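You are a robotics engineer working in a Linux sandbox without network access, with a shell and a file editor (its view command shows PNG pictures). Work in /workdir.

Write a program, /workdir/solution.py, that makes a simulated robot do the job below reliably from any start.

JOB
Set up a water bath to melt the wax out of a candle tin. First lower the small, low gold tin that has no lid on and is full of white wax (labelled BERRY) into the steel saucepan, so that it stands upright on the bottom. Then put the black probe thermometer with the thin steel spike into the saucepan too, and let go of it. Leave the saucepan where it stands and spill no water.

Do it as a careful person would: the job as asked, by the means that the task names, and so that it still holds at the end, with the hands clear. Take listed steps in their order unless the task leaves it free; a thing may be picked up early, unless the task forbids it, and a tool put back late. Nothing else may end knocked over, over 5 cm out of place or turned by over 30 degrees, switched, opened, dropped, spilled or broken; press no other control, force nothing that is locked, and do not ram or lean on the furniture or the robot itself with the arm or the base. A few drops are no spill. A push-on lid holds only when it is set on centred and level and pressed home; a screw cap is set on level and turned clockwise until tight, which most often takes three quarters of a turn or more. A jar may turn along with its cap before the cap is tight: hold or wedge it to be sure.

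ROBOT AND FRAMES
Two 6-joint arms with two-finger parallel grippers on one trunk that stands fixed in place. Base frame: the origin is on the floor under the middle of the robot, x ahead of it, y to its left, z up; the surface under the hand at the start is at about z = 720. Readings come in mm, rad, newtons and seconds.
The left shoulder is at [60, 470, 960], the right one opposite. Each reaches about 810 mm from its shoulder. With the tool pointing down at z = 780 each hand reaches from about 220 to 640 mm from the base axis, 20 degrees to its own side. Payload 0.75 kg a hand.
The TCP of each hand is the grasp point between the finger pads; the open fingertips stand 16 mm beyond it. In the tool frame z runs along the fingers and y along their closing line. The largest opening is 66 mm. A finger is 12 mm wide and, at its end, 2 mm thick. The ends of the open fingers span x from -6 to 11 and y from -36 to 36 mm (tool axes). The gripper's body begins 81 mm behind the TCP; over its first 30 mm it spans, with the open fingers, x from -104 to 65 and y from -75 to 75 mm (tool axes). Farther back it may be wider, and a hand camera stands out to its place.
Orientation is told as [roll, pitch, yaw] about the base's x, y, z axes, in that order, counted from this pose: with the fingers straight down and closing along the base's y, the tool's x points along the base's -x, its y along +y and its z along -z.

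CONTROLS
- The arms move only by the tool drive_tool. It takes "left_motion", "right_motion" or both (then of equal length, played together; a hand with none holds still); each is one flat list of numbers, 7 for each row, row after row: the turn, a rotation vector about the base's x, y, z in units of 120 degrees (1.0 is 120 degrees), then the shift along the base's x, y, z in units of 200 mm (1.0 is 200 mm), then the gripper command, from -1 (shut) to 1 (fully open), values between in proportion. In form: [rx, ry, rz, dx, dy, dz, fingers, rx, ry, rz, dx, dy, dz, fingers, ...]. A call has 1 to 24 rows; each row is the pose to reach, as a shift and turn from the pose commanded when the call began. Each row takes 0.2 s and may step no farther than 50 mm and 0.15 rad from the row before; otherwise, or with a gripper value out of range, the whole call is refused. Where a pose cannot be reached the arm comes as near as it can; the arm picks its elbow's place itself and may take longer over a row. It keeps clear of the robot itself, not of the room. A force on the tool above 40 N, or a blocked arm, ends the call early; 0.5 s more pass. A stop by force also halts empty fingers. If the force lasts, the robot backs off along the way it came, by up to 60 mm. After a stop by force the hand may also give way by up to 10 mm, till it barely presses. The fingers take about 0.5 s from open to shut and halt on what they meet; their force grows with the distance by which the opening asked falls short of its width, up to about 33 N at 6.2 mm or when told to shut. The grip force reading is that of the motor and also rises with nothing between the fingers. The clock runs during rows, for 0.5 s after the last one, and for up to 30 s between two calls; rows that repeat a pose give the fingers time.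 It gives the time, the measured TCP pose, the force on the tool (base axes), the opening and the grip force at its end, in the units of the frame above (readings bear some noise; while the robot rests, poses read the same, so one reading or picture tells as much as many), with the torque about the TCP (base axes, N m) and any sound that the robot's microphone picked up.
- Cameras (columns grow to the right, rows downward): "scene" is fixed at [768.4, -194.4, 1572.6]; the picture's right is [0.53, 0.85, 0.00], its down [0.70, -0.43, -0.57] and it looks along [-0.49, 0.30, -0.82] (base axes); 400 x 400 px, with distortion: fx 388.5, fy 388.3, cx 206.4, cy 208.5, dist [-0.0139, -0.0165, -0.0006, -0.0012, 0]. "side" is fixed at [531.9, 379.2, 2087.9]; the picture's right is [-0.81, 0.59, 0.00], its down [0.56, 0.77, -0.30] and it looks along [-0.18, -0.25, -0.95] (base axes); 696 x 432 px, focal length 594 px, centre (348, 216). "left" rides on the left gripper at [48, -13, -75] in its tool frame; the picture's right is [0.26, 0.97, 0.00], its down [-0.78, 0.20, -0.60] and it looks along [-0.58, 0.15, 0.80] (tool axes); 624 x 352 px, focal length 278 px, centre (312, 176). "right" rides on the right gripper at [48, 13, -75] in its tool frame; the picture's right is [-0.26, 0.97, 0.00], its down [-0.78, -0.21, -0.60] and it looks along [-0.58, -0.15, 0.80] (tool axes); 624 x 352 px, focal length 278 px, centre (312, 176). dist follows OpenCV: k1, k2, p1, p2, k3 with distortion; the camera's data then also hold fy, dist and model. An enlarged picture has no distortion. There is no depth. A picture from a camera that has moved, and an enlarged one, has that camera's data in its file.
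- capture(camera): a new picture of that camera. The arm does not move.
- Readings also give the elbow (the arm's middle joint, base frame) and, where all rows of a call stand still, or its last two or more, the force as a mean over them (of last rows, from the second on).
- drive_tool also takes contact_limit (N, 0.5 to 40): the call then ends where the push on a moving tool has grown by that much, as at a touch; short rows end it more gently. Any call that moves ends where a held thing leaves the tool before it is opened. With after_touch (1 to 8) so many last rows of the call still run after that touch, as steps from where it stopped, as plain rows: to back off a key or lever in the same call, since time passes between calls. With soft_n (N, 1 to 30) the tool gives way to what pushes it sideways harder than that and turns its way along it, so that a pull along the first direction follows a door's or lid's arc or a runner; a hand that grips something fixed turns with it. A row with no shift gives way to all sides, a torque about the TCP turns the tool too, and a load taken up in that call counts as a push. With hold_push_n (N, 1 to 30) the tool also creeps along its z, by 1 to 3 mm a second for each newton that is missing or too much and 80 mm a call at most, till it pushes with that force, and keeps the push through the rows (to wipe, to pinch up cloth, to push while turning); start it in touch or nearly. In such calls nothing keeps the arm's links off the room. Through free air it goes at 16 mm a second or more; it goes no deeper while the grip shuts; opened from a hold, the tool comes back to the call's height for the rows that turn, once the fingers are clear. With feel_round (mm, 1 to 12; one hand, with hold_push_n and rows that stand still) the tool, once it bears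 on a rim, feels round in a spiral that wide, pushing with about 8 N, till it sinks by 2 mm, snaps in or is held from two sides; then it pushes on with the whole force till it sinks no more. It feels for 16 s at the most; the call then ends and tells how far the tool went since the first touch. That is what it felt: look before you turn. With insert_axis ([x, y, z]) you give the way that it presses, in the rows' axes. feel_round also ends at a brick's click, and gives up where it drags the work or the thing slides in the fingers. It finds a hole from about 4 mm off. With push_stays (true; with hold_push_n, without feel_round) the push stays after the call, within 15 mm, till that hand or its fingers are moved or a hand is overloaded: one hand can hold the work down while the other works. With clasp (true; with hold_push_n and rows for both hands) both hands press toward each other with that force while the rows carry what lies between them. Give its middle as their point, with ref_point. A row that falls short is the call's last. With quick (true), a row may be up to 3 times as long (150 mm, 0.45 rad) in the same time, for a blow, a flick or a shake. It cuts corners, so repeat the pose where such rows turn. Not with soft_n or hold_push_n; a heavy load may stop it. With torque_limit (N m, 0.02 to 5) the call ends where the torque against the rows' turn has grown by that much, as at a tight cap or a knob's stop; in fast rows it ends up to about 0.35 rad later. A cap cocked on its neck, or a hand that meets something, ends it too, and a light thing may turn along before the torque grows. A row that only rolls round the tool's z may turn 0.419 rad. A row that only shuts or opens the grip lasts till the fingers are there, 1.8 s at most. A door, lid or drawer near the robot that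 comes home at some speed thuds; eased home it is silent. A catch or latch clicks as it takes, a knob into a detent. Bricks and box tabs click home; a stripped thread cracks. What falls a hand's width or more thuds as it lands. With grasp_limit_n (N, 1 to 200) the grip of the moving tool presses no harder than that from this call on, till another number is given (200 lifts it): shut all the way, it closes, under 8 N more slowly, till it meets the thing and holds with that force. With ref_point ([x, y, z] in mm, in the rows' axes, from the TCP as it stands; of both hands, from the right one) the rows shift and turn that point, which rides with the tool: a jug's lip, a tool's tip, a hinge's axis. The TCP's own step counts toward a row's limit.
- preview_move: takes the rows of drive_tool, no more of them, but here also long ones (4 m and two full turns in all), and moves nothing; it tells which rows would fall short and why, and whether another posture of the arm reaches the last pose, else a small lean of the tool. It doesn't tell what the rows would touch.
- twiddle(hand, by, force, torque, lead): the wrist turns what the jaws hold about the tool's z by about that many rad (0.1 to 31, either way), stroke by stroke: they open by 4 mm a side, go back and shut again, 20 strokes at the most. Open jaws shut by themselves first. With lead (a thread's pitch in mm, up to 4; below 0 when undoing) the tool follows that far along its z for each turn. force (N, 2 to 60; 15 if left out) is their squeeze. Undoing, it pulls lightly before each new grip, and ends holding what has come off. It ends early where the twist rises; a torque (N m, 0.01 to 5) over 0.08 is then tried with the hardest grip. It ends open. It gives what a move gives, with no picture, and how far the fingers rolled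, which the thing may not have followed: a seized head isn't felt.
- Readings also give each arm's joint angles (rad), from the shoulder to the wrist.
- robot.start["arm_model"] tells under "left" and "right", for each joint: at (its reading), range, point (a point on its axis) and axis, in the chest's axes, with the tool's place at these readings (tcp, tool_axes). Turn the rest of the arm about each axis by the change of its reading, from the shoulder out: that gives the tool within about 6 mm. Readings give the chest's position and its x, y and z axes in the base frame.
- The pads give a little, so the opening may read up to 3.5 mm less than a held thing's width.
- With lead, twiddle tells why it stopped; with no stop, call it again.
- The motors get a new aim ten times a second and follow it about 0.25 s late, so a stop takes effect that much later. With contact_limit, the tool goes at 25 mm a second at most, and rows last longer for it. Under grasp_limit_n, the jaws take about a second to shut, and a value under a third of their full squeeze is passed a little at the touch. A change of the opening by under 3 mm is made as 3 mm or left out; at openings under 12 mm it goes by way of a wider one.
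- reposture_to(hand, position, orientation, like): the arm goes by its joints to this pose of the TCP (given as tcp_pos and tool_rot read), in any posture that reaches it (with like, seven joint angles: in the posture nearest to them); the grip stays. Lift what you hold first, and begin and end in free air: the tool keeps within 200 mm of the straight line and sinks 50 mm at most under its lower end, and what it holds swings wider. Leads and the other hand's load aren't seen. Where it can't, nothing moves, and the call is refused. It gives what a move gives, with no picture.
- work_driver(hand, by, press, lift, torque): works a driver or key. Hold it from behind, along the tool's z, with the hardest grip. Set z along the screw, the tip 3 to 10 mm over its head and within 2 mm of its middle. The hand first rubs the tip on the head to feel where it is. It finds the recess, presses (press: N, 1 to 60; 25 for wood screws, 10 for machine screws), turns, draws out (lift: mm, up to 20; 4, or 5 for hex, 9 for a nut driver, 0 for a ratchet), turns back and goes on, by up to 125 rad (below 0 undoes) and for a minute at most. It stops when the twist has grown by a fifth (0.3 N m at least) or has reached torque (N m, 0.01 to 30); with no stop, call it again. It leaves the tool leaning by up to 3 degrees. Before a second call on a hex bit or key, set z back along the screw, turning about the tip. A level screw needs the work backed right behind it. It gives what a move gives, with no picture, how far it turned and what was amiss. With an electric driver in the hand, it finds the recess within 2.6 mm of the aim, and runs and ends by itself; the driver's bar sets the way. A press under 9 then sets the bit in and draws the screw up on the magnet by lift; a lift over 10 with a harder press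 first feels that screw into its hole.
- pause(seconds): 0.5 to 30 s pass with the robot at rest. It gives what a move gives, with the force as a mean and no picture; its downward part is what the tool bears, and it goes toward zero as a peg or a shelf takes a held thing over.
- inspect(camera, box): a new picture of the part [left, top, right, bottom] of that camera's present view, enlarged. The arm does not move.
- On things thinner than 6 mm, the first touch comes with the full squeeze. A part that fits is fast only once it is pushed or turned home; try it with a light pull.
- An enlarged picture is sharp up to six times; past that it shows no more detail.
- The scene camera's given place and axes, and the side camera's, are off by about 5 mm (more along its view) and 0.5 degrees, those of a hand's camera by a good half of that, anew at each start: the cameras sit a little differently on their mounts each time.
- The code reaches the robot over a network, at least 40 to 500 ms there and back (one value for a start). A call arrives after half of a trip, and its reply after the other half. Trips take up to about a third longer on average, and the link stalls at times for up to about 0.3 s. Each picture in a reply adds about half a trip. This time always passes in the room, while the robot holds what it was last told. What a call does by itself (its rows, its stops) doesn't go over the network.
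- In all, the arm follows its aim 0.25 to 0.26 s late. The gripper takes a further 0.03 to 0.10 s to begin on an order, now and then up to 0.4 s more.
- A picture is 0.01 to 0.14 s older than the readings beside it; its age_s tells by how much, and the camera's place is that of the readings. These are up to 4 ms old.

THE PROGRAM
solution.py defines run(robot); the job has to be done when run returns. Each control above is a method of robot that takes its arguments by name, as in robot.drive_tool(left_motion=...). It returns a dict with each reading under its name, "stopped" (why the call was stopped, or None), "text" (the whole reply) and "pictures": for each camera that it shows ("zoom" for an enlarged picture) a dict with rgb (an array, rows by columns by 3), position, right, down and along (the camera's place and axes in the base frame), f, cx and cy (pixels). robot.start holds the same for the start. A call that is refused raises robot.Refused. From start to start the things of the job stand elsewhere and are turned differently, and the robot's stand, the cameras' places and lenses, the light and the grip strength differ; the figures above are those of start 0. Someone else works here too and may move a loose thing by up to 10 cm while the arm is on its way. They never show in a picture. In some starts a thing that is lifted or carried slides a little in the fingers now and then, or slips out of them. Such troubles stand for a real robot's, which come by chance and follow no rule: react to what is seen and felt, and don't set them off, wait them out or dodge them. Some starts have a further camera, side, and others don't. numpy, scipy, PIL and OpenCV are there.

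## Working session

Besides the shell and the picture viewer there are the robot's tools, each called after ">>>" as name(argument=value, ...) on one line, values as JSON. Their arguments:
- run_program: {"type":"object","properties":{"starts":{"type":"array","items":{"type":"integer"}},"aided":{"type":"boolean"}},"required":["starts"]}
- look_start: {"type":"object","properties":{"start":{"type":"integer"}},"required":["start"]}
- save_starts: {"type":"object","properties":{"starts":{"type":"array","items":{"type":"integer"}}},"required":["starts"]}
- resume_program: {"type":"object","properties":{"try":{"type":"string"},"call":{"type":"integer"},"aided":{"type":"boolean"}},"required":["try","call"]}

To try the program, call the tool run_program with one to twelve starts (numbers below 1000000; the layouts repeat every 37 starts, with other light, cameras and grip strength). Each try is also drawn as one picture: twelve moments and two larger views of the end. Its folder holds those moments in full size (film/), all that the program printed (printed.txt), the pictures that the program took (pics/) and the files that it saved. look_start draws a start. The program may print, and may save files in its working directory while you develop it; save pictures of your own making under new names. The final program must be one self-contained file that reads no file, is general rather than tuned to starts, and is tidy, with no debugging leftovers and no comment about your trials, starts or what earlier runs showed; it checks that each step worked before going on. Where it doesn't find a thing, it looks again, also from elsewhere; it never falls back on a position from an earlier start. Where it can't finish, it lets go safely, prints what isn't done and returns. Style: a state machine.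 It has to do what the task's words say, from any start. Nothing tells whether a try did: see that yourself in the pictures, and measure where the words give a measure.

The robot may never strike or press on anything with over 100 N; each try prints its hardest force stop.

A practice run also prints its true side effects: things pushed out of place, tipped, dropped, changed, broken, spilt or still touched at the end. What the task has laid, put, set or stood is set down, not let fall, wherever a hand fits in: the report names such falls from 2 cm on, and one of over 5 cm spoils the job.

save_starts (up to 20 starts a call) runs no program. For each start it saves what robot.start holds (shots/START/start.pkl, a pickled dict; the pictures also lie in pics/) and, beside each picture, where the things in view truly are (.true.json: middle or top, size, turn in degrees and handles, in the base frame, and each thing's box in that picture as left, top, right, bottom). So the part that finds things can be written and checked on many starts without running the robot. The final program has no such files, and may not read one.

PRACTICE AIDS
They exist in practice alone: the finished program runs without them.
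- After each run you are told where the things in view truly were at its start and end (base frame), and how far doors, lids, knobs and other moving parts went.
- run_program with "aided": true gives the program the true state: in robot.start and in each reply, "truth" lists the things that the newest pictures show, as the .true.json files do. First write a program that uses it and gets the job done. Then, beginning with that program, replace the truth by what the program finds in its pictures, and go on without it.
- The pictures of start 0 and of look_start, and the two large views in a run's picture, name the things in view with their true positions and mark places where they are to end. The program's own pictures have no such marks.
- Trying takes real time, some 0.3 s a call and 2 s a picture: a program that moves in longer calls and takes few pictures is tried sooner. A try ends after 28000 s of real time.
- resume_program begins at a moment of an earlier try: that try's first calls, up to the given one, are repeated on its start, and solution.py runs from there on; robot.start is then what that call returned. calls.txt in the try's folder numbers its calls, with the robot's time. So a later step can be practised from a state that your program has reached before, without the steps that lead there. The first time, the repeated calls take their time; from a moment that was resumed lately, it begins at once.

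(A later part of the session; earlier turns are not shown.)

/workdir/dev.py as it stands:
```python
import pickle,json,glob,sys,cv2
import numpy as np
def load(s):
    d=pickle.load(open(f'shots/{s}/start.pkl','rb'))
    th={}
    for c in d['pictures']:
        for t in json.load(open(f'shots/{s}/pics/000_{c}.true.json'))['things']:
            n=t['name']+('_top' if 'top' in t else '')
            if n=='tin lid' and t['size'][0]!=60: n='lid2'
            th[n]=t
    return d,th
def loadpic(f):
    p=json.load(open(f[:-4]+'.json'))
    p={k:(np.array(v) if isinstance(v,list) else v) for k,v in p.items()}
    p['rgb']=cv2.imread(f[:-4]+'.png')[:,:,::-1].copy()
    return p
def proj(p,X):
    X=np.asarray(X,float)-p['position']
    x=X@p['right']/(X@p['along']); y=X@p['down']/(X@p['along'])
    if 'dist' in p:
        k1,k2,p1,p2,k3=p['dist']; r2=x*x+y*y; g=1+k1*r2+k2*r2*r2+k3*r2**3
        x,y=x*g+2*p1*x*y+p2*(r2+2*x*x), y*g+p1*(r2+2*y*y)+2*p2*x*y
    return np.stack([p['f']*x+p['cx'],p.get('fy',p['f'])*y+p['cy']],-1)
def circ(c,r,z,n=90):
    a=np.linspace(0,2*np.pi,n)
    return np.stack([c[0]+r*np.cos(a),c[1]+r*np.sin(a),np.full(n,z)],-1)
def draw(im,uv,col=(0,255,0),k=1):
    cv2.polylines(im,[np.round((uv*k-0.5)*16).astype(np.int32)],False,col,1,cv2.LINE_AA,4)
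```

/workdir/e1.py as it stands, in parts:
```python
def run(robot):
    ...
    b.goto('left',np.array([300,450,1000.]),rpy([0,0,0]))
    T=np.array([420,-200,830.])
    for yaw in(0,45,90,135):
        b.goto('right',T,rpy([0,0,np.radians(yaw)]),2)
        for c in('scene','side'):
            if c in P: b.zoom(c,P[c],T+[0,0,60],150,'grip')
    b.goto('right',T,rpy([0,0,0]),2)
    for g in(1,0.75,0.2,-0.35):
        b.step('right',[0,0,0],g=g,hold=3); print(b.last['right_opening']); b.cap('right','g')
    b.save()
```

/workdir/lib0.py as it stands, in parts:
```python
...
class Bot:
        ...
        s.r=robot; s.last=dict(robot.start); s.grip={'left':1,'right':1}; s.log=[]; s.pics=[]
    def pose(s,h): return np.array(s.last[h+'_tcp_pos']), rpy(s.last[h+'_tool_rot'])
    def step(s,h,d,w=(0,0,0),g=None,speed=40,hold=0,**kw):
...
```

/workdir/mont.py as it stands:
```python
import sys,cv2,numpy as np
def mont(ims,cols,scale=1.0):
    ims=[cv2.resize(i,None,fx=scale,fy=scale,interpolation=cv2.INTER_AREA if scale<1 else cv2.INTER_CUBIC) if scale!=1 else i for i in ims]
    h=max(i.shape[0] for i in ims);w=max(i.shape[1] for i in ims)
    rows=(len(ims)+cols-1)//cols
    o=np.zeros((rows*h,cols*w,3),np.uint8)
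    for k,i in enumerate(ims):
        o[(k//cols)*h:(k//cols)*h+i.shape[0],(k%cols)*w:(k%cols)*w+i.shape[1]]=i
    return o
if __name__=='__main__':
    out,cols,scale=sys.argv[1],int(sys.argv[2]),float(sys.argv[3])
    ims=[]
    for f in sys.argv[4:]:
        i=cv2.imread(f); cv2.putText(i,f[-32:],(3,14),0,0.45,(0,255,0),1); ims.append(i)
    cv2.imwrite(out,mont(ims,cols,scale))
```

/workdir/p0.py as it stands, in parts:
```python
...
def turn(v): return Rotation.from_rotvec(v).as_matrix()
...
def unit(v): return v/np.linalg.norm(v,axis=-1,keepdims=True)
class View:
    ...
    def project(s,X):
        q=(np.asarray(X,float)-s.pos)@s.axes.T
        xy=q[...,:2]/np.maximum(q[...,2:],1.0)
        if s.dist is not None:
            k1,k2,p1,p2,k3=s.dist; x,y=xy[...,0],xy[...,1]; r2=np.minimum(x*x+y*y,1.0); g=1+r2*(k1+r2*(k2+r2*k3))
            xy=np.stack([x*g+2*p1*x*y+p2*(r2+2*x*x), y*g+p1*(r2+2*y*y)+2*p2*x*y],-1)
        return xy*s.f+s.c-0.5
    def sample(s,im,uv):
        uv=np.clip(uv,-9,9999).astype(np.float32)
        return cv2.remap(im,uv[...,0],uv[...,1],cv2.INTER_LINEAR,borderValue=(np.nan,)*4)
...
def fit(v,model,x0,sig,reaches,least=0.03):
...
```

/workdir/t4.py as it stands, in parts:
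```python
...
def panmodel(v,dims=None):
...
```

View /workdir/v/a.png

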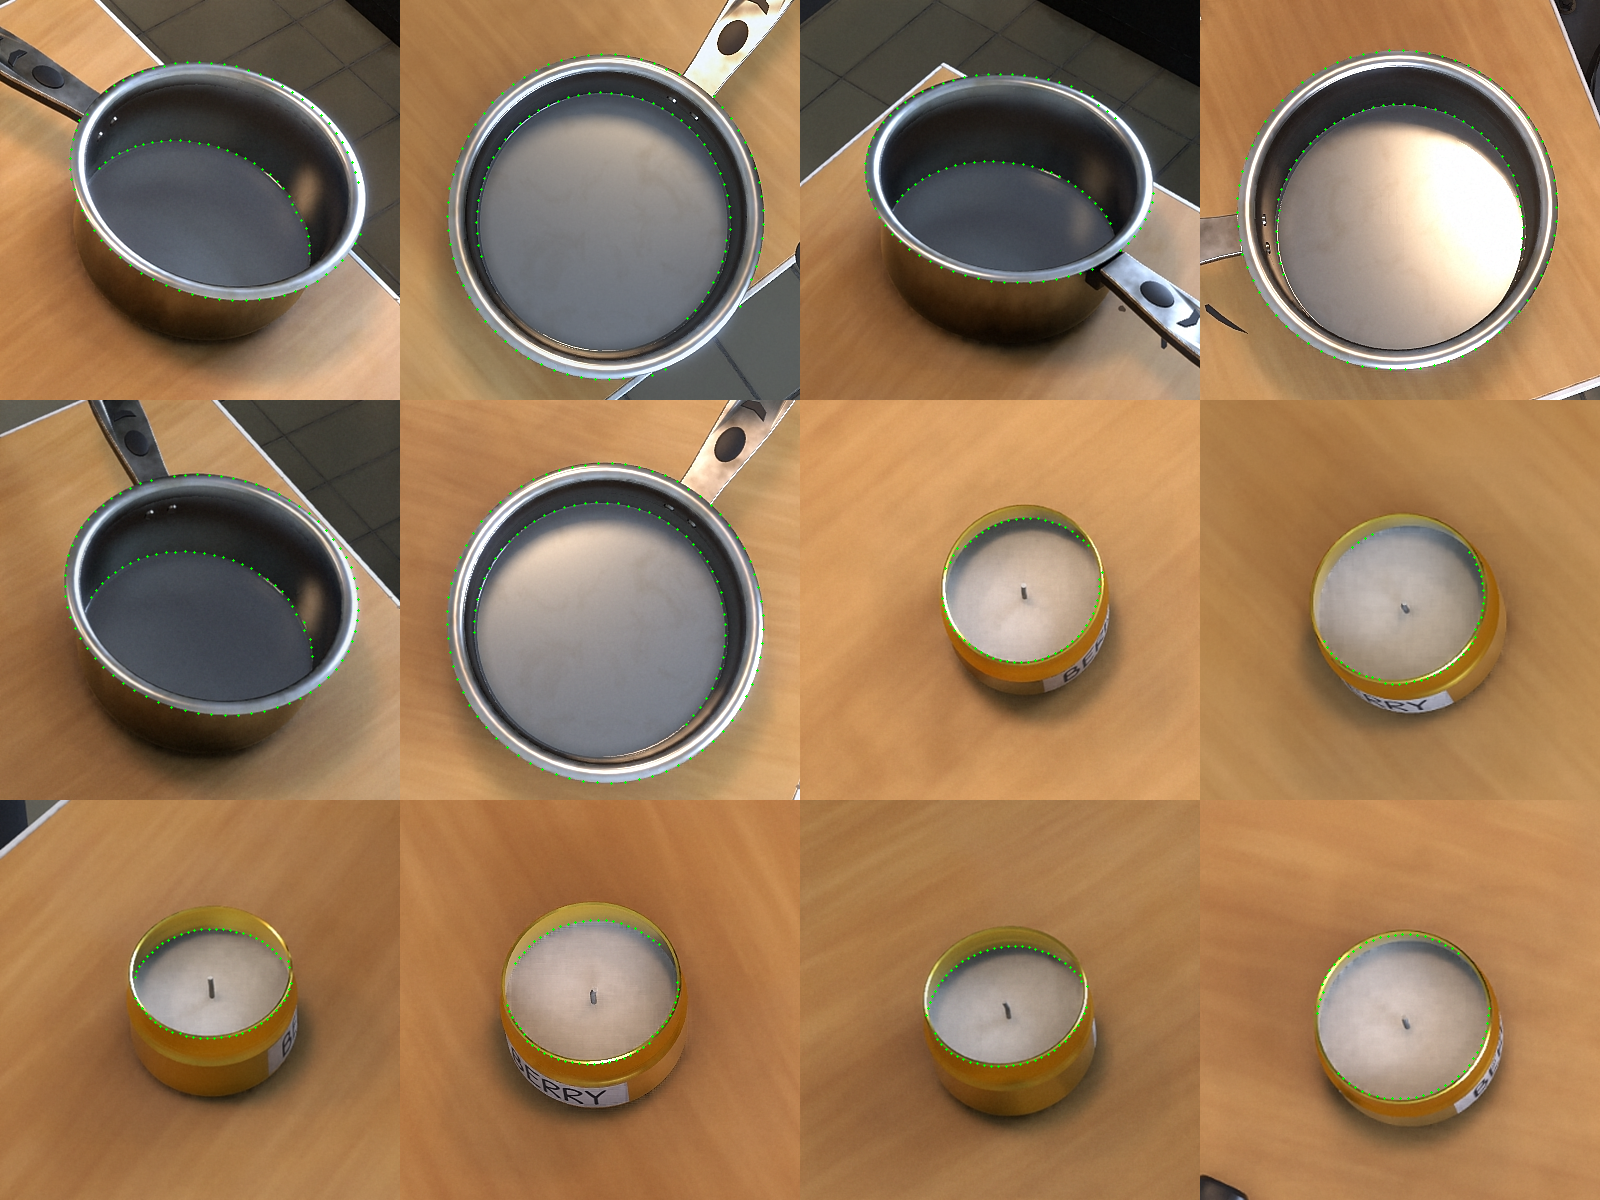

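```bash
cd /workdir; cat > t5.py <<'E'
from t4 import *
ims=[]
for s in (7,12,24):
    D=pickle.load(open(f'runs/005_start{s}/data.pkl','rb'))
    p=[p for t,p,_,_ in D['pics'] if t=='right:tin'][3]
    c=np.array({7:(330,100),12:(322,115),24:(330,100)}[s])
    im=p['rgb'][max(0,c[1]-100):,c[0]-110:][:200,:220,::-1]
    ims.append(cv2.resize(im,None,fx=2.6,fy=2.6,interpolation=cv2.INTER_CUBIC))
    v=View(p); f=v.feat[max(0,c[1]-100):,c[0]-110:][:200,:220]
    ims.append(cv2.resize(cv2.cvtColor(np.clip((f[...,1]+1.8)*128,0,255).astype(np.uint8),cv2.COLOR_GRAY2BGR),None,fx=2.6,fy=2.6,interpolation=cv2.INTER_CUBIC))
    p=[p for t,p,_,_ in D['pics'] if t=='side:zoom:pan'][0]
    print(p['rgb'][216,178:206].T)
cv2.imwrite('v/a.png',mont(ims[0::2]+ims[1::2],3))
E
python3 t5.py
```

```text
[[158 156 155 157 157 154 151 150 150 152 152 153 154 155 151 150 144 134
  117 114 111 113 134 192 255 238 174 143]
 [110 109 109 110 110 108 106 105 104 106 104 105 106 108 104 105 108 118
  115 117 114 111 122 169 226 212 155 136]
 [ 71  69  69  70  71  70  68  66  66  68  68  70  70  70  67  69  82 104
  111 117 114 107 113 151 202 188 142 134]]
[[133 131 130 128 125 123 121 124 125 123 124 126 124 126 125 122 116 137
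  133 134 147 173 255 255 255 195 161 166]
 [ 91  92  90  89  86  84  83  86  87  85  86  88  87  88  87  87  88 125
  130 131 140 164 255 255 255 190 161 173]
 [ 61  61  60  60  58  58  57  58  60  59  60  61  60  61  62  64  72 118
  132 133 140 161 255 253 255 195 174 190]]
[[132 130 128 124 126 124 122 124 121 121 123 121 114 113 113 111 109 113
  111 103 100  96 150 255 219 191 255 228]
 [ 92  90  87  85  86  85  83  85  83  82  86  84  78  77  78  76  74  80
   79  76  83  85 140 250 207 176 245 220]
 [ 60  58  56  55  57  56  54  55  56  56  58  57  51  51  53  52  52  56
   57  58  73  77 130 237 188 159 231 211]]
```

View /workdir/v/a.png

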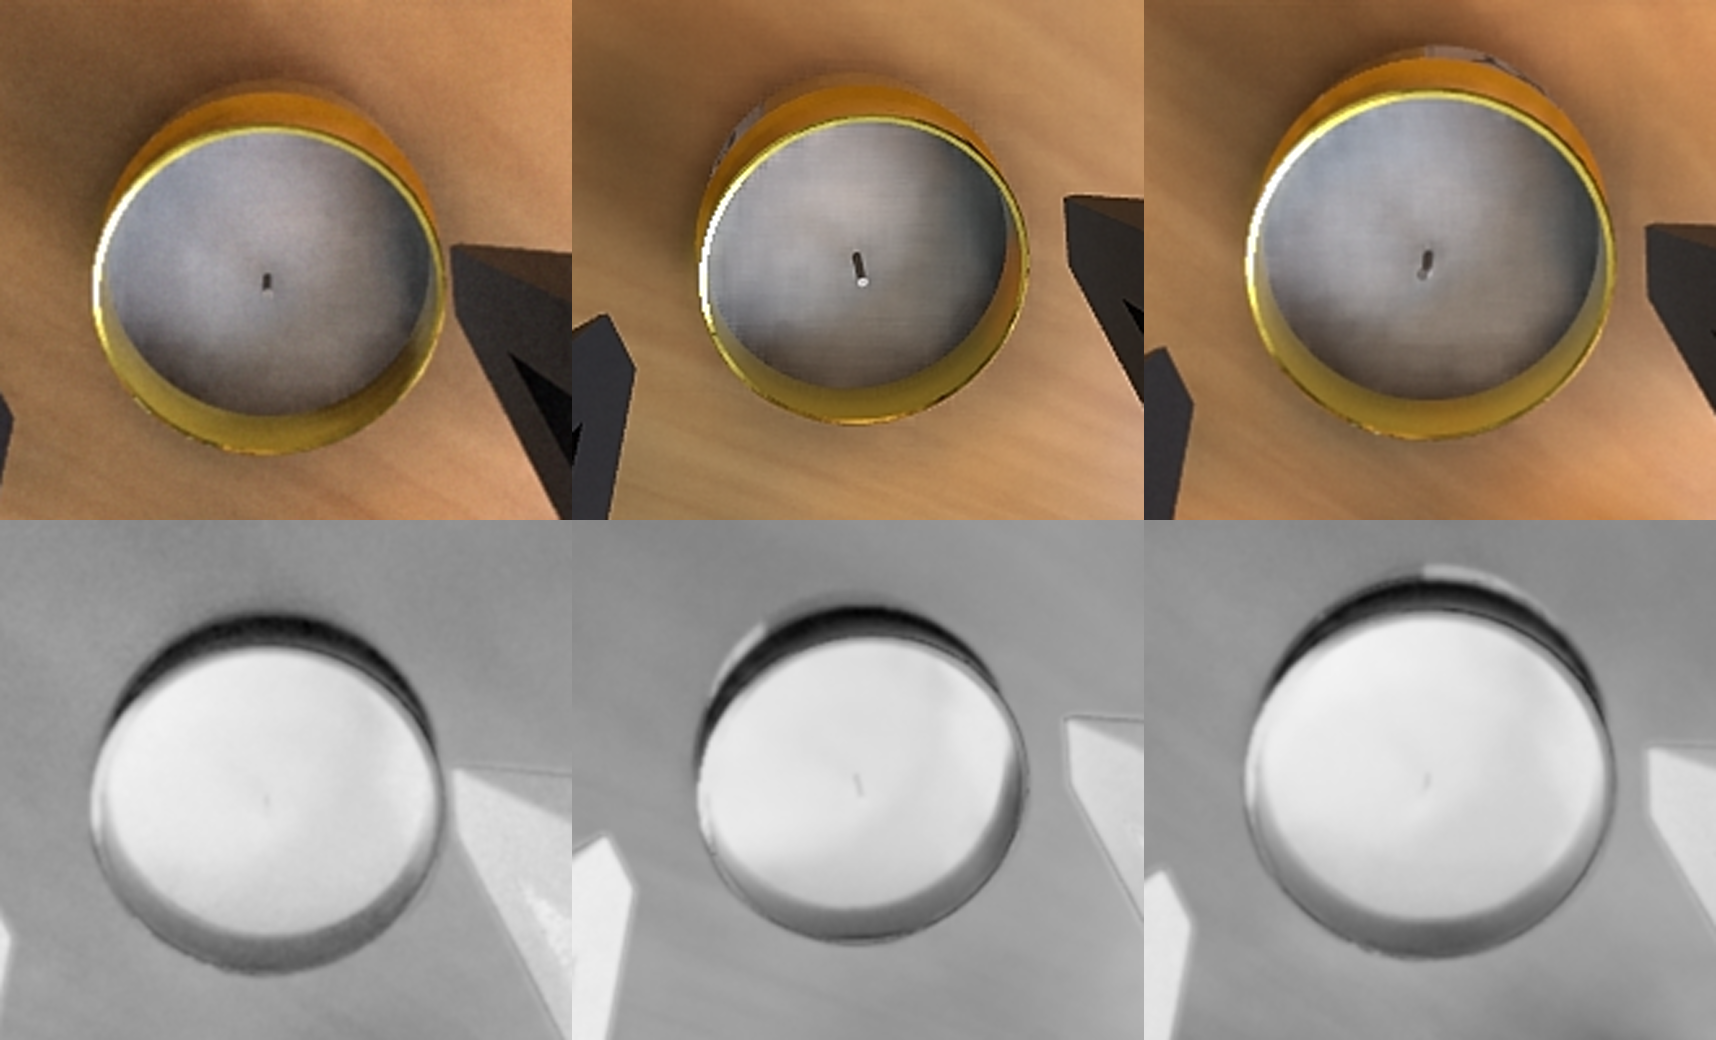

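```bash
cd /workdir; cat > t6.py <<'E'
from t4 import *
from dev import loadpic
np.set_printoptions(precision=1,suppress=True,linewidth=170)
R0=np.diag([-1.,1,-1])
for s in [0,4,7,24]:
    D=pickle.load(open(f'runs/005_start{s}/data.pkl','rb')); _,th=load(s)
    c=np.array(th['saucepan_top']['top']); c[2]=720
    print('start',s)
    for t,p,rd,_ in D['pics']:
        if t!='left:pan': continue
        v=View(p); best=None
        for dx in(-15,0,15):
          for dy in (-15,0,15):
            m=panmodel(v,[96.3,85,82,15])
            x,C,q,e,r=fit(v,m,[c[0]+dx,c[1]+dy,0,0,0],[20,20,10,.08,.08],[14,8,5,3,2,1])
            if best is None or q>best[0]: best=(q,x,C)
        q,x,C=best
        # believed frame -> true frame: rotate about TCP by inverse tilt
        T=np.array(rd['left_tcp_pos']); dR=turn([-x[3],-x[4],0])
        cb=np.array([x[0],x[1],720+x[2]])
        Ttrue=c-dR@(cb-T)
        print('  q',np.degrees(rd['left_joint angles'])[[0,1,3,4,5,6]].round(),'tilt err',np.degrees(-x[3:5]),'+-',np.degrees(np.sqrt(np.diag(C))[3:]),'tcp err',Ttrue-T,'fit',round(q,2))
E
python3 t6.py
```

```text
start 0
  q [ 20.   1. 102.   0.  76.  -0.] tilt err [ 5.5 -1.3] +- [0.2 0.2] tcp err [-5.1  4.5 -5.6] fit 0.53
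  q [ 21.   5. 108.   0.  66.   0.] tilt err [ 6.9 -5. ] +- [0.2 0.1] tcp err [-20.8  -3.   -4.5] fit 0.48
  q [ 21.  10. 113.  -0.  57.  -0.] tilt err [ 3.1 -1.6] +- [0.1 0.1] tcp err [ 0.2  7.  -8.1] fit 0.39
  q [ 21.   8. 109.  -0.  65.   0.] tilt err [ 6.3 -0.8] +- [0.1 0.2] tcp err [-1.1 -1.4 -4.3] fit 0.41
  q [20. 28. 74.  0. 96.  0.] tilt err [ 3.8 -1.2] +- [0.2 0.2] tcp err [-3.1 12.3  2.2] fit 0.65
  q [20. 33. 78.  0. 89.  0.] tilt err [ 3.1 -1. ] +- [0.2 0.2] tcp err [-1.6 12.8  5.1] fit 0.6
  q [ 28.   9. 107. -15.  68.  14.] tilt err [ 5.  -2.1] +- [0.1 0.2] tcp err [-0.   4.2  0.5] fit 0.4
  q [ 12.   6. 109.  16.  67. -14.] tilt err [ 4.5 -0.7] +- [0.2 0.2] tcp err [-6.3 -0.4 -9.9] fit 0.53
  q [20. 15. 94.  6. 77. 48.] tilt err [4.2 0.4] +- [0.2 0.2] tcp err [1.8 8.3 0.8] fit 0.5
  q [20. 17. 93. 10. 69. 96.] tilt err [4.1 0.4] +- [0.3 0.2] tcp err [ 1.3  8.7 -0.6] fit 0.45
  q [19. 17. 93.  9. 77. 47.] tilt err [4.6 0.4] +- [0.2 0.2] tcp err [ 2.4  6.7 -0.3] fit 0.51
  q [ 21.  19.  92.  -7.  78. -48.] tilt err [3.1 0.7] +- [0.2 0.2] tcp err [ 4.  12.4  0.3] fit 0.69
  q [ 21.  17.  93.  -9.  69. -97.] tilt err [1.4 1.8] +- [0.1 0.2] tcp err [ 8.9 20.6 -0.1] fit 0.61
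  q [21. 17. 91. -3. 83.  1.] tilt err [ 3.8 -1.7] +- [0.2 0.2] tcp err [-5.  11.2  0.3] fit 0.65
start 4
  q [44. 11. 89.  1. 80.  0.] tilt err [ 0.2 -0.4] +- [0.2 0.2] tcp err [-1.9  4.6 -3.4] fit 0.64
  q [44. 16. 93.  0. 70. -0.] tilt err [ 0.8 -2.9] +- [0.2 0.1] tcp err [-13.3   4.   -1.5] fit 0.52
  q [44. 20. 99. -0. 61. -0.] tilt err [ 0.9 -0.8] +- [0.1 0.1] tcp err [-1.3  3.2 -1.5] fit 0.44
  q [44. 18. 95. -0. 69.  0.] tilt err [ 0.9 -1. ] +- [0.1 0.1] tcp err [-2.2  3.3 -2.2] fit 0.5
  q [ 44.  42.  50.   0. 106.   0.] tilt err [-0.4 -0.7] +- [0.2 0.2] tcp err [-3.2  8.4  2.1] fit 0.71
  q [44. 46. 55.  0. 99.  0.] tilt err [-1.4 -0.9] +- [0.2 0.2] tcp err [-3.2 10.4  2.4] fit 0.62
  q [ 51.  19.  93. -15.  72.  12.] tilt err [ 0.9 -1.5] +- [0.1 0.2] tcp err [-1.8  2.2 -2.6] fit 0.47
  q [ 37.  17.  94.  15.  71. -11.] tilt err [0.1 0.4] +- [0.2 0.1] tcp err [-1.4  5.1 -2.5] fit 0.57
  q [44. 26. 76.  6. 83. 48.] tilt err [0.5 0.4] +- [0.1 0.2] tcp err [-1.   4.2  1.9] fit 0.57
  q [44. 27. 76. 10. 75. 97.] tilt err [0.6 0.5] +- [0.2 0.1] tcp err [-0.9  1.7  1.8] fit 0.65
  q [44. 28. 76.  8. 83. 48.] tilt err [ 0.6 -0.1] +- [0.2 0.1] tcp err [-2.5  3.  -0.1] fit 0.6
  q [ 45.  30.  75.  -7.  84. -48.] tilt err [ 1.1 -1.1] +- [0.1 0.1] tcp err [-1.3  2.5  0.5] fit 0.62
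  q [ 44.  28.  76.  -8.  76. -99.] tilt err [-1.  -1.1] +- [0.2 0.2] tcp err [-2.1  9.   3.5] fit 0.6
  q [45. 29. 71. -3. 92.  1.] tilt err [ 1.9 -0.2] +- [0.2 0.2] tcp err [-0.7 -0.6  0.3] fit 0.65
start 7
  q [33.  9. 92.  1. 78. -0.] tilt err [-0.5  0.7] +- [0.2 0.2] tcp err [ 3.7  5.2 -1.9] fit 0.63
  q [34. 14. 96.  0. 70. -0.] tilt err [-0.8  0.9] +- [0.1 0.2] tcp err [ 4.9  6.2 -1.2] fit 0.58
  q [ 34.  18. 102.   0.  61.  -1.] tilt err [ 0.6 -0.4] +- [0.1 0.2] tcp err [ 3.9  4.  -2.4] fit 0.42
  q [34. 16. 98. -0. 68.  0.] tilt err [0.3 0. ] +- [0.1 0.2] tcp err [ 3.4  3.4 -1.8] fit 0.53
  q [ 34.  39.  56.  -0. 103.   0.] tilt err [ 1.6 -0.6] +- [0.2 0.2] tcp err [-1.5 -2.8  2.7] fit 0.7
  q [34. 43. 61. -0. 97.  0.] tilt err [-0.  -2.5] +- [0.2 0.2] tcp err [-5.7  4.1  2.8] fit 0.62
  q [ 41.  17.  96. -15.  71.  12.] tilt err [ 0.8 -0.3] +- [0.1 0.2] tcp err [ 3.   3.9 -1.8] fit 0.48
  q [ 27.  14.  98.  15.  70. -11.] tilt err [-1.   0.9] +- [0.2 0.1] tcp err [ 5.1  5.3 -1.6] fit 0.6
  q [34. 24. 80.  7. 82. 48.] tilt err [ 3.7 -1. ] +- [0.2 0.2] tcp err [-6.7 -6.5  0.2] fit 0.65
  q [34. 25. 80. 10. 74. 97.] tilt err [0.4 1.9] +- [0.2 0.2] tcp err [-0.7  6.2  0.5] fit 0.5
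  q [33. 26. 80.  9. 81. 48.] tilt err [ 3.6 -1.2] +- [0.2 0.2] tcp err [-7.1 -6.  -0.5] fit 0.61
  q [ 34.  28.  78.  -7.  83. -49.] tilt err [-1.8 -1. ] +- [0.2 0.1] tcp err [-2.9  5.5 -0.3] fit 0.67
  q [ 34.  25.  80.  -8.  74. -98.] tilt err [-4.5  0.8] +- [0.2 0.2] tcp err [-0.1 15.7  1. ] fit 0.63
  q [35. 26. 76. -3. 89.  1.] tilt err [1.3 0.9] +- [0.2 0.2] tcp err [ 4.7 -0.3  0.6] fit 0.66
start 24
  q [40.  6. 96.  1. 78. -0.] tilt err [-3.4  1.2] +- [0.2 0.2] tcp err [-0.  -1.8 -2.1] fit 0.62
  q [ 41.  12. 100.  -0.  68.  -0.] tilt err [-3.3  1.8] +- [0.2 0.2] tcp err [ 2.6 -1.6 -0.9] fit 0.51
  q [ 41.  15. 105.  -0.  59.  -0.] tilt err [-2.   0.4] +- [0.1 0.2] tcp err [ 1.4 -3.9 -1.1] fit 0.4
  q [ 41.  14. 102.  -0.  68.  -0.] tilt err [-3.2  1.3] +- [0.2 0.2] tcp err [ 2.  -2.  -1.9] fit 0.53
  q [ 41.  35.  63.   0. 100.  -0.] tilt err [-4.3  1.6] +- [0.2 0.2] tcp err [-0.2  2.9  0.9] fit 0.74
  q [41. 39. 66.  0. 94.  0.] tilt err [-4.4 -0.8] +- [0.2 0.3] tcp err [-7.7  2.   0.8] fit 0.59
  q [ 48.  15. 100. -16.  70.  13.] tilt err [-1.9  0.5] +- [0.1 0.2] tcp err [-1.4 -2.6 -4.7] fit 0.44
  q [ 34.  12. 101.  15.  69. -12.] tilt err [-3.8  1.2] +- [0.2 0.2] tcp err [ 4.1 -1.7  0. ] fit 0.56
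  q [41. 21. 85.  7. 80. 48.] tilt err [-3.5  0.9] +- [0.2 0.2] tcp err [ 0.8  3.  -0.4] fit 0.62
  q [40. 22. 84. 10. 72. 97.] tilt err [-2.   1.4] +- [0.2 0.2] tcp err [0.7 2.6 0.5] fit 0.56
  q [40. 23. 84.  8. 80. 48.] tilt err [-3.7  0.9] +- [0.2 0.2] tcp err [ 1.2  3.1 -0. ] fit 0.58
  q [ 41.  25.  82.  -7.  81. -49.] tilt err [-4.3  0.2] +- [0.2 0.1] tcp err [-8.9  1.9 -1.4] fit 0.6
  q [ 41.  23.  84.  -8.  73. -98.] tilt err [-5.4  1.6] +- [0.3 0.2] tcp err [-6.8 10.7  0.4] fit 0.61
  q [42. 23. 80. -2. 87.  0.] tilt err [-1.7  2. ] +- [0.2 0.2] tcp err [ 1.4 -6.7 -0.8] fit 0.56
```

```bash
cd /workdir; cat > t7.py <<'E'
from t4 import *
ims=[]
for s,ks in [(0,(1,4,12)),(7,(8,12,5))]:
    D=pickle.load(open(f'runs/005_start{s}/data.pkl','rb')); _,th=load(s)
    c=np.array(th['saucepan_top']['top']); c[2]=720
    L=[p for t,p,rd,_ in D['pics'] if t=='left:pan']
    for k in ks:
        v=View(L[k]); best=None
        for dx in(-15,0,15):
          for dy in (-15,0,15):
            m=panmodel(v,[96.3,85,82,15])
            x,C,q,e,r=fit(v,m,[c[0]+dx,c[1]+dy,0,0,0],[20,20,10,.08,.08],[14,8,5,3,2,1])
            if best is None or q>best[0]: best=(q,x,C,e,r)
        im=cv2.resize(v.rgb[:,:,::-1],None,fx=1.5,fy=1.5,interpolation=cv2.INTER_CUBIC)
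        for u,r in zip(best[3],best[4]): cv2.circle(im,tuple(np.round((u+.5)*1.5-.5).astype(int)),1,(0,255,0) if abs(r)<1 else (0,0,255),-1)
        ims.append(im[:420,150:750])
cv2.imwrite('v/a.png',mont(ims,3))
E
python3 t7.py
```

```text
(no output)
```

View /workdir/v/a.png

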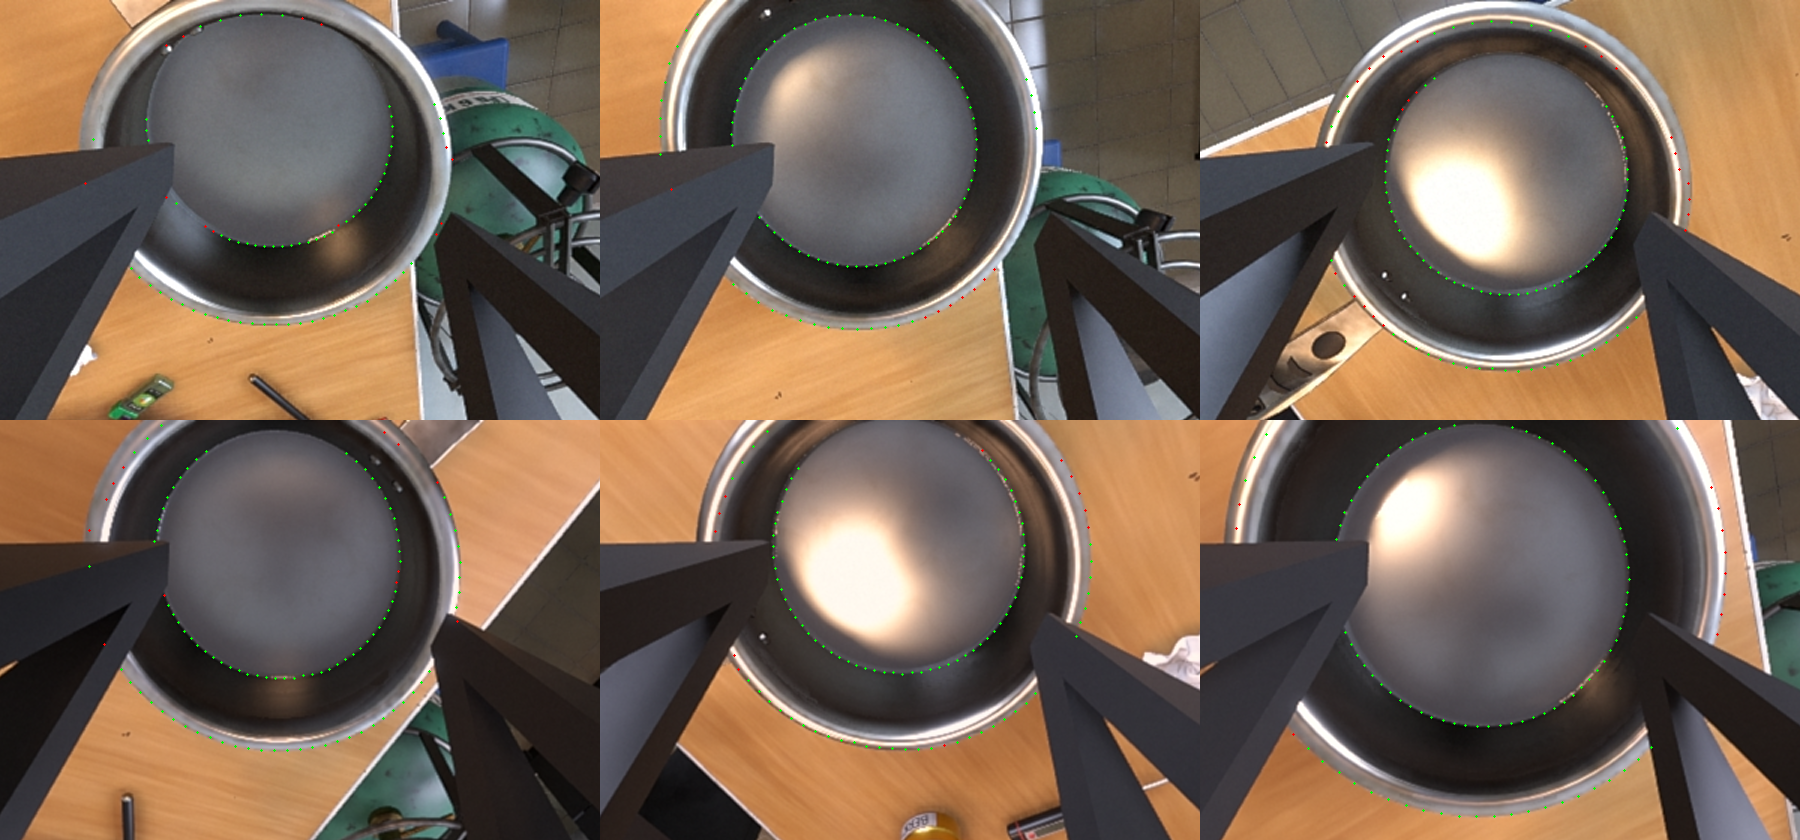

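```bash
cd /workdir; cat > t8.py <<'E'
from dev import load
from p0 import *
import pickle
from mont import mont
np.set_printoptions(precision=2,suppress=True,linewidth=170)
R0=np.diag([-1.,1,-1])
def rpy(a): return Rotation.from_euler('xyz',a).as_matrix()@R0
items=[]  # (key, view in the tool frame, opening)
def toolview(p,rd,h):
    R=rpy(rd[h+'_tool_rot']);T=np.array(rd[h+'_tcp_pos']);v=View(p)
    v.pos=(v.pos-T)@R; v.axes=v.axes@R
    return v
A={'left':[],'right':[]}
for s in range(27):
    d,_=load(s)
    for h in('left','right'):
        v=toolview(d['pictures'][h],d,h); items.append(((s,h),v,66)); A[h].append(np.r_[v.pos,v.axes.ravel()])
for h in A: print(h,np.mean(A[h],0).round(4).tolist(),np.std(A[h],0))
for s in(18,10):
    for t,p,rd,_ in pickle.load(open(f'runs/004_start{s}/data.pkl','rb'))['pics']:
        if t=='right:g' and rd['right_opening']>30: items.append(((s,'right'),toolview(p,rd,'right'),rd['right_opening']))
keys=sorted({k for k,_,_ in items})
# g: outer tip xyz, outer back xy (z=-12), tipA xz, tipB xz, inner back x (z=-35)
g0=np.array([9.3,2,14, 12,12, 9.3,14, 0,14, -22.])
def outline(g,op):
    P=[];Q=[]
    for sy in(1,-1):
        m=np.array([1,sy,1]);o=np.array([0,op/2,0])
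        segs=[(g[0:3],[g[3],g[4],-12],14,[1,-.3,0]),([g[5],0,g[6]],[g[7],0,g[8]],6,[0,0,-1]),([g[7],0,g[8]],[g[9],0,-35],14,[1,0,0])]
        for a,b,n,inn in segs:
            t=np.linspace(.12,.88,n)[:,None];p=np.array(a)*(1-t)+np.array(b)*t
            P.append((p+o)*m);Q.append((p+(np.array(b)-a)*.01+o)*m)
    return np.vstack(P),np.vstack(Q)
def pr(v,P,c): return v.project((P-v.pos-c[:3])@turn(np.radians(c[3:]))+v.pos)
def edges(v,g,op,c,reach):
    P,Q=outline(g,op);uv=pr(v,P,c);tg=unit(pr(v,Q,c)-uv);n=np.c_[-tg[:,1],tg[:,0]]
    n[len(n)//2:]*=-1; n[14:34]*=-1; n[48:]*=-1   # inward
    t=np.arange(-2*reach-2,2*reach+3)*.5
    im=v.rgb.astype(np.float32).mean(2); 
    prof=v.sample(cv2.GaussianBlur(im,(0,0),.7),uv[:,None]+t[None,:,None]*n[:,None])
    G=np.nan_to_num(prof[:,:-4]-prof[:,4:]);t=t[2:-2];j=np.clip(G.argmax(1),1,len(t)-2);i=np.arange(len(j))
    a,b,cc=G[i,j-1],G[i,j],G[i,j+1];off=t[j]+.25*np.clip((a-cc)/np.minimum(a-2*b+cc,-1e-6),-2,2)
    return uv+off[:,None]*n,n,b>15
C={k:np.zeros(6) for k in keys};g=g0.copy()
for it,reach in enumerate((25,15,8,4,3,2)):
    E=[edges(v,g,op,C[k],reach) for k,v,op in items]
    def rs(g,c,idx): 
        return np.concatenate([(np.sum((pr(items[i][1],outline(g,items[i][2])[0],c)-E[i][0])*E[i][1],1))[E[i][2]] for i in idx])
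    sg=np.array([3,3,3,.3,.3,.3])
    # joint linearised solve
    for _ in range(4):
        N=len(g)+6*len(keys);H=np.zeros((N,N));bb=np.zeros(N)
        for n,k in enumerate(keys):
            idx=[i for i,x in enumerate(items) if x[0]==k];r=rs(g,C[k],idx)
            J=np.stack([(rs(g+d[:10],C[k]+d[10:],idx)-r)/1e-3 for d in np.eye(16)*1e-3],1)
            sc=max(.4,reach/6);w=1/(1+(r/sc)**2)/sc**2;ii=np.r_[0:10,10+6*n:16+6*n]
            H[np.ix_(ii,ii)]+=J.T@(J*w[:,None]);bb[ii]+=J.T@(w*r)
            H[ii[10:],ii[10:]]+=1/sg**2;bb[ii[10:]]+=C[k]/sg**2
        gs=np.array([1,.05,3,5,5,.05,3,3,3,8]) if it else np.full(10,.01)
        H[:10,:10]+=np.diag(1/gs**2);bb[:10]+=(g-g0)/gs**2
        d=-np.linalg.solve(H,bb);g=g+d[:10]
        for n,k in enumerate(keys): C[k]=C[k]+d[10+6*n:16+6*n]
    r=np.concatenate([rs(g,C[x[0]],[i]) for i,x in enumerate(items)])
    print(reach,g,np.median(np.abs(r)),len(r)/len(items))
for h in A:
    M=np.array([C[k] for k in keys if k[1]==h]);print(h,M.mean(0),M.std(0),np.abs(M).max(0))
ims=[]
for i in(0,1,6,7,-1,-2):
    k,v,op=items[i];im=cv2.resize(v.rgb[:,:,::-1],None,fx=1.5,fy=1.5)
    for u in pr(v,outline(g,op)[0],C[k]): cv2.circle(im,tuple(np.round((u+.5)*1.5-.5).astype(int)),1,(0,255,0),-1)
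    ims.append(im[60:460,150:800])
cv2.imwrite('v/a.png',mont(ims,3))
E
python3 t8.py
```

```text
left [48.2535, -12.7506, -74.7768, 0.2561, 0.9666, 0.0001, -0.7758, 0.2056, -0.5965, -0.5767, 0.1526, 0.8026] [0.25 0.19 0.2  0.   0.   0.   0.   0.   0.   0.   0.   0.  ]
right [48.2547, 12.8947, -74.2471, -0.2561, 0.9666, 0.0001, -0.7758, -0.2055, -0.5966, -0.5766, -0.1529, 0.8026] [0.28 0.24 0.15 0.   0.   0.   0.   0.   0.   0.   0.   0.  ]
25 [  9.29   1.99  14.    12.01  12.     9.3   14.     0.    14.   -21.99] 2.741766469955193 65.96666666666667
15 [10.14  2.    9.6  15.39  9.91  9.3  16.13 -1.05 16.47 -9.78] 0.45891576777166293 65.56666666666666
8 [ 11.73   1.99   5.41  16.01   6.54   9.3   16.77  -1.67  16.91 -10.93] 0.31503222975261413 65.46666666666667
4 [ 12.96   1.97   1.13  16.24   5.63   9.3   17.    -1.8   17.18 -11.22] 0.19255577975201105 64.4
3 [ 13.41   1.97  -0.54  16.26   5.08   9.3   16.79  -1.86  16.99 -11.16] 0.16275537696763542 63.9
2 [ 13.64   1.97  -1.39  16.3    4.79   9.3   16.81  -1.93  16.99 -11.14] 0.13751372457440897 63.05
left [-0.84  1.75  1.02  1.    0.01 -0.1 ] [2.15 1.46 2.12 0.28 0.17 0.25] [5.02 4.5  4.14 1.61 0.45 0.58]
right [-0.63 -1.91 -0.17 -1.09 -0.03  0.09] [1.78 1.72 2.35 0.24 0.16 0.22] [5.81 5.43 4.72 1.59 0.4  0.57]
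```

View /workdir/v/a.png

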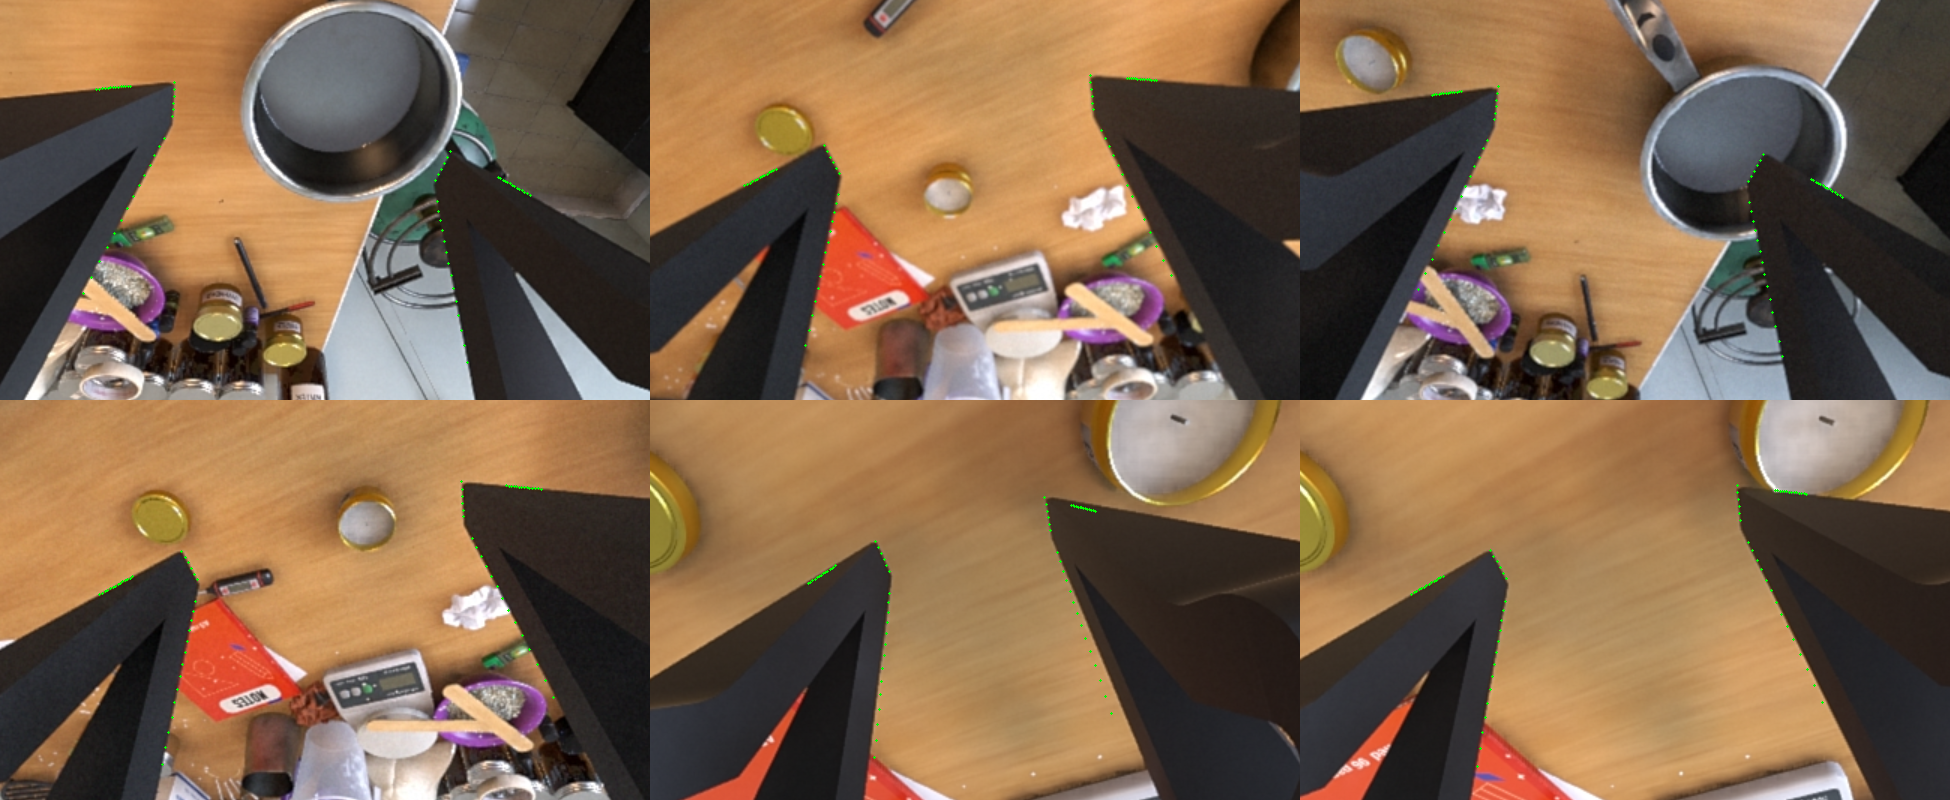

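```bash
cd /workdir; python3 - <<'E'
s=open('t8.py').read()
s=s.replace("g0=np.array([9.3,2,14, 12,12, 9.3,14, 0,14, -22.])","g0=np.array([9.3,2,16, 16,8, 9.3,16, -2,16, -12.,0,2])")
s=s.replace("([g[5],0,g[6]],[g[7],0,g[8]],6,[0,0,-1]),([g[7],0,g[8]],[g[9],0,-35],14,[1,0,0])","([g[5],g[10],g[6]],[g[7],g[10],g[8]],6,[0,0,-1]),([g[7],g[10],g[8]],[g[9],g[11],-35],14,[1,0,0])")
s=s.replace("d[:10]","d[:12]").replace("d[10:]","d[12:]").replace("np.eye(16)","np.eye(18)").replace("np.r_[0:10,10+6*n:16+6*n]","np.r_[0:12,12+6*n:18+6*n]").replace("ii[10:]","ii[12:]").replace("H[:10,:10]","H[:12,:12]").replace("bb[:10]","bb[:12]").replace("d[10+6*n:16+6*n]","d[12+6*n:18+6*n]")
s=s.replace("gs=np.array([1,.05,3,5,5,.05,3,3,3,8]) if it else np.full(10,.01)","gs=np.array([3,3,.01,5,5,.05,3,3,3,8,3,5]) if it else np.full(12,.01)")
s=s.replace("(25,15,8,4,3,2)","(25,15,12,10,8,6,4,3,2,2)")
open('t8.py','w').write(s)
E
python3 t8.py | tail -6
```

```text
4 [  7.82   4.04  16.    13.61  15.76   9.3   16.65  -1.8   16.84 -20.47   0.27   5.4 ] 0.09975186823395876 64.3
3 [  7.78   4.18  16.    13.56  15.91   9.3   16.7   -1.84  16.89 -20.56   0.29   5.46] 0.09310922288493512 64.11666666666666
2 [  7.73   4.33  16.    13.52  16.03   9.3   16.76  -1.87  16.95 -20.63   0.32   5.49] 0.08933076417549711 63.766666666666666
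2 [  7.71   4.37  16.    13.51  16.04   9.3   16.71  -1.85  16.91 -20.62   0.31   5.49] 0.09032729837376502 63.78333333333333
left [-0.06 -0.13  0.54 -0.02  0.02  0.04] [2.52 1.68 1.99 0.14 0.16 0.2 ] [4.65 3.39 4.28 0.29 0.34 0.51]
right [ 0.19  0.02 -0.69 -0.   -0.02 -0.08] [2.02 1.9  2.37 0.16 0.14 0.21] [5.73 3.92 4.24 0.39 0.33 0.61]
```

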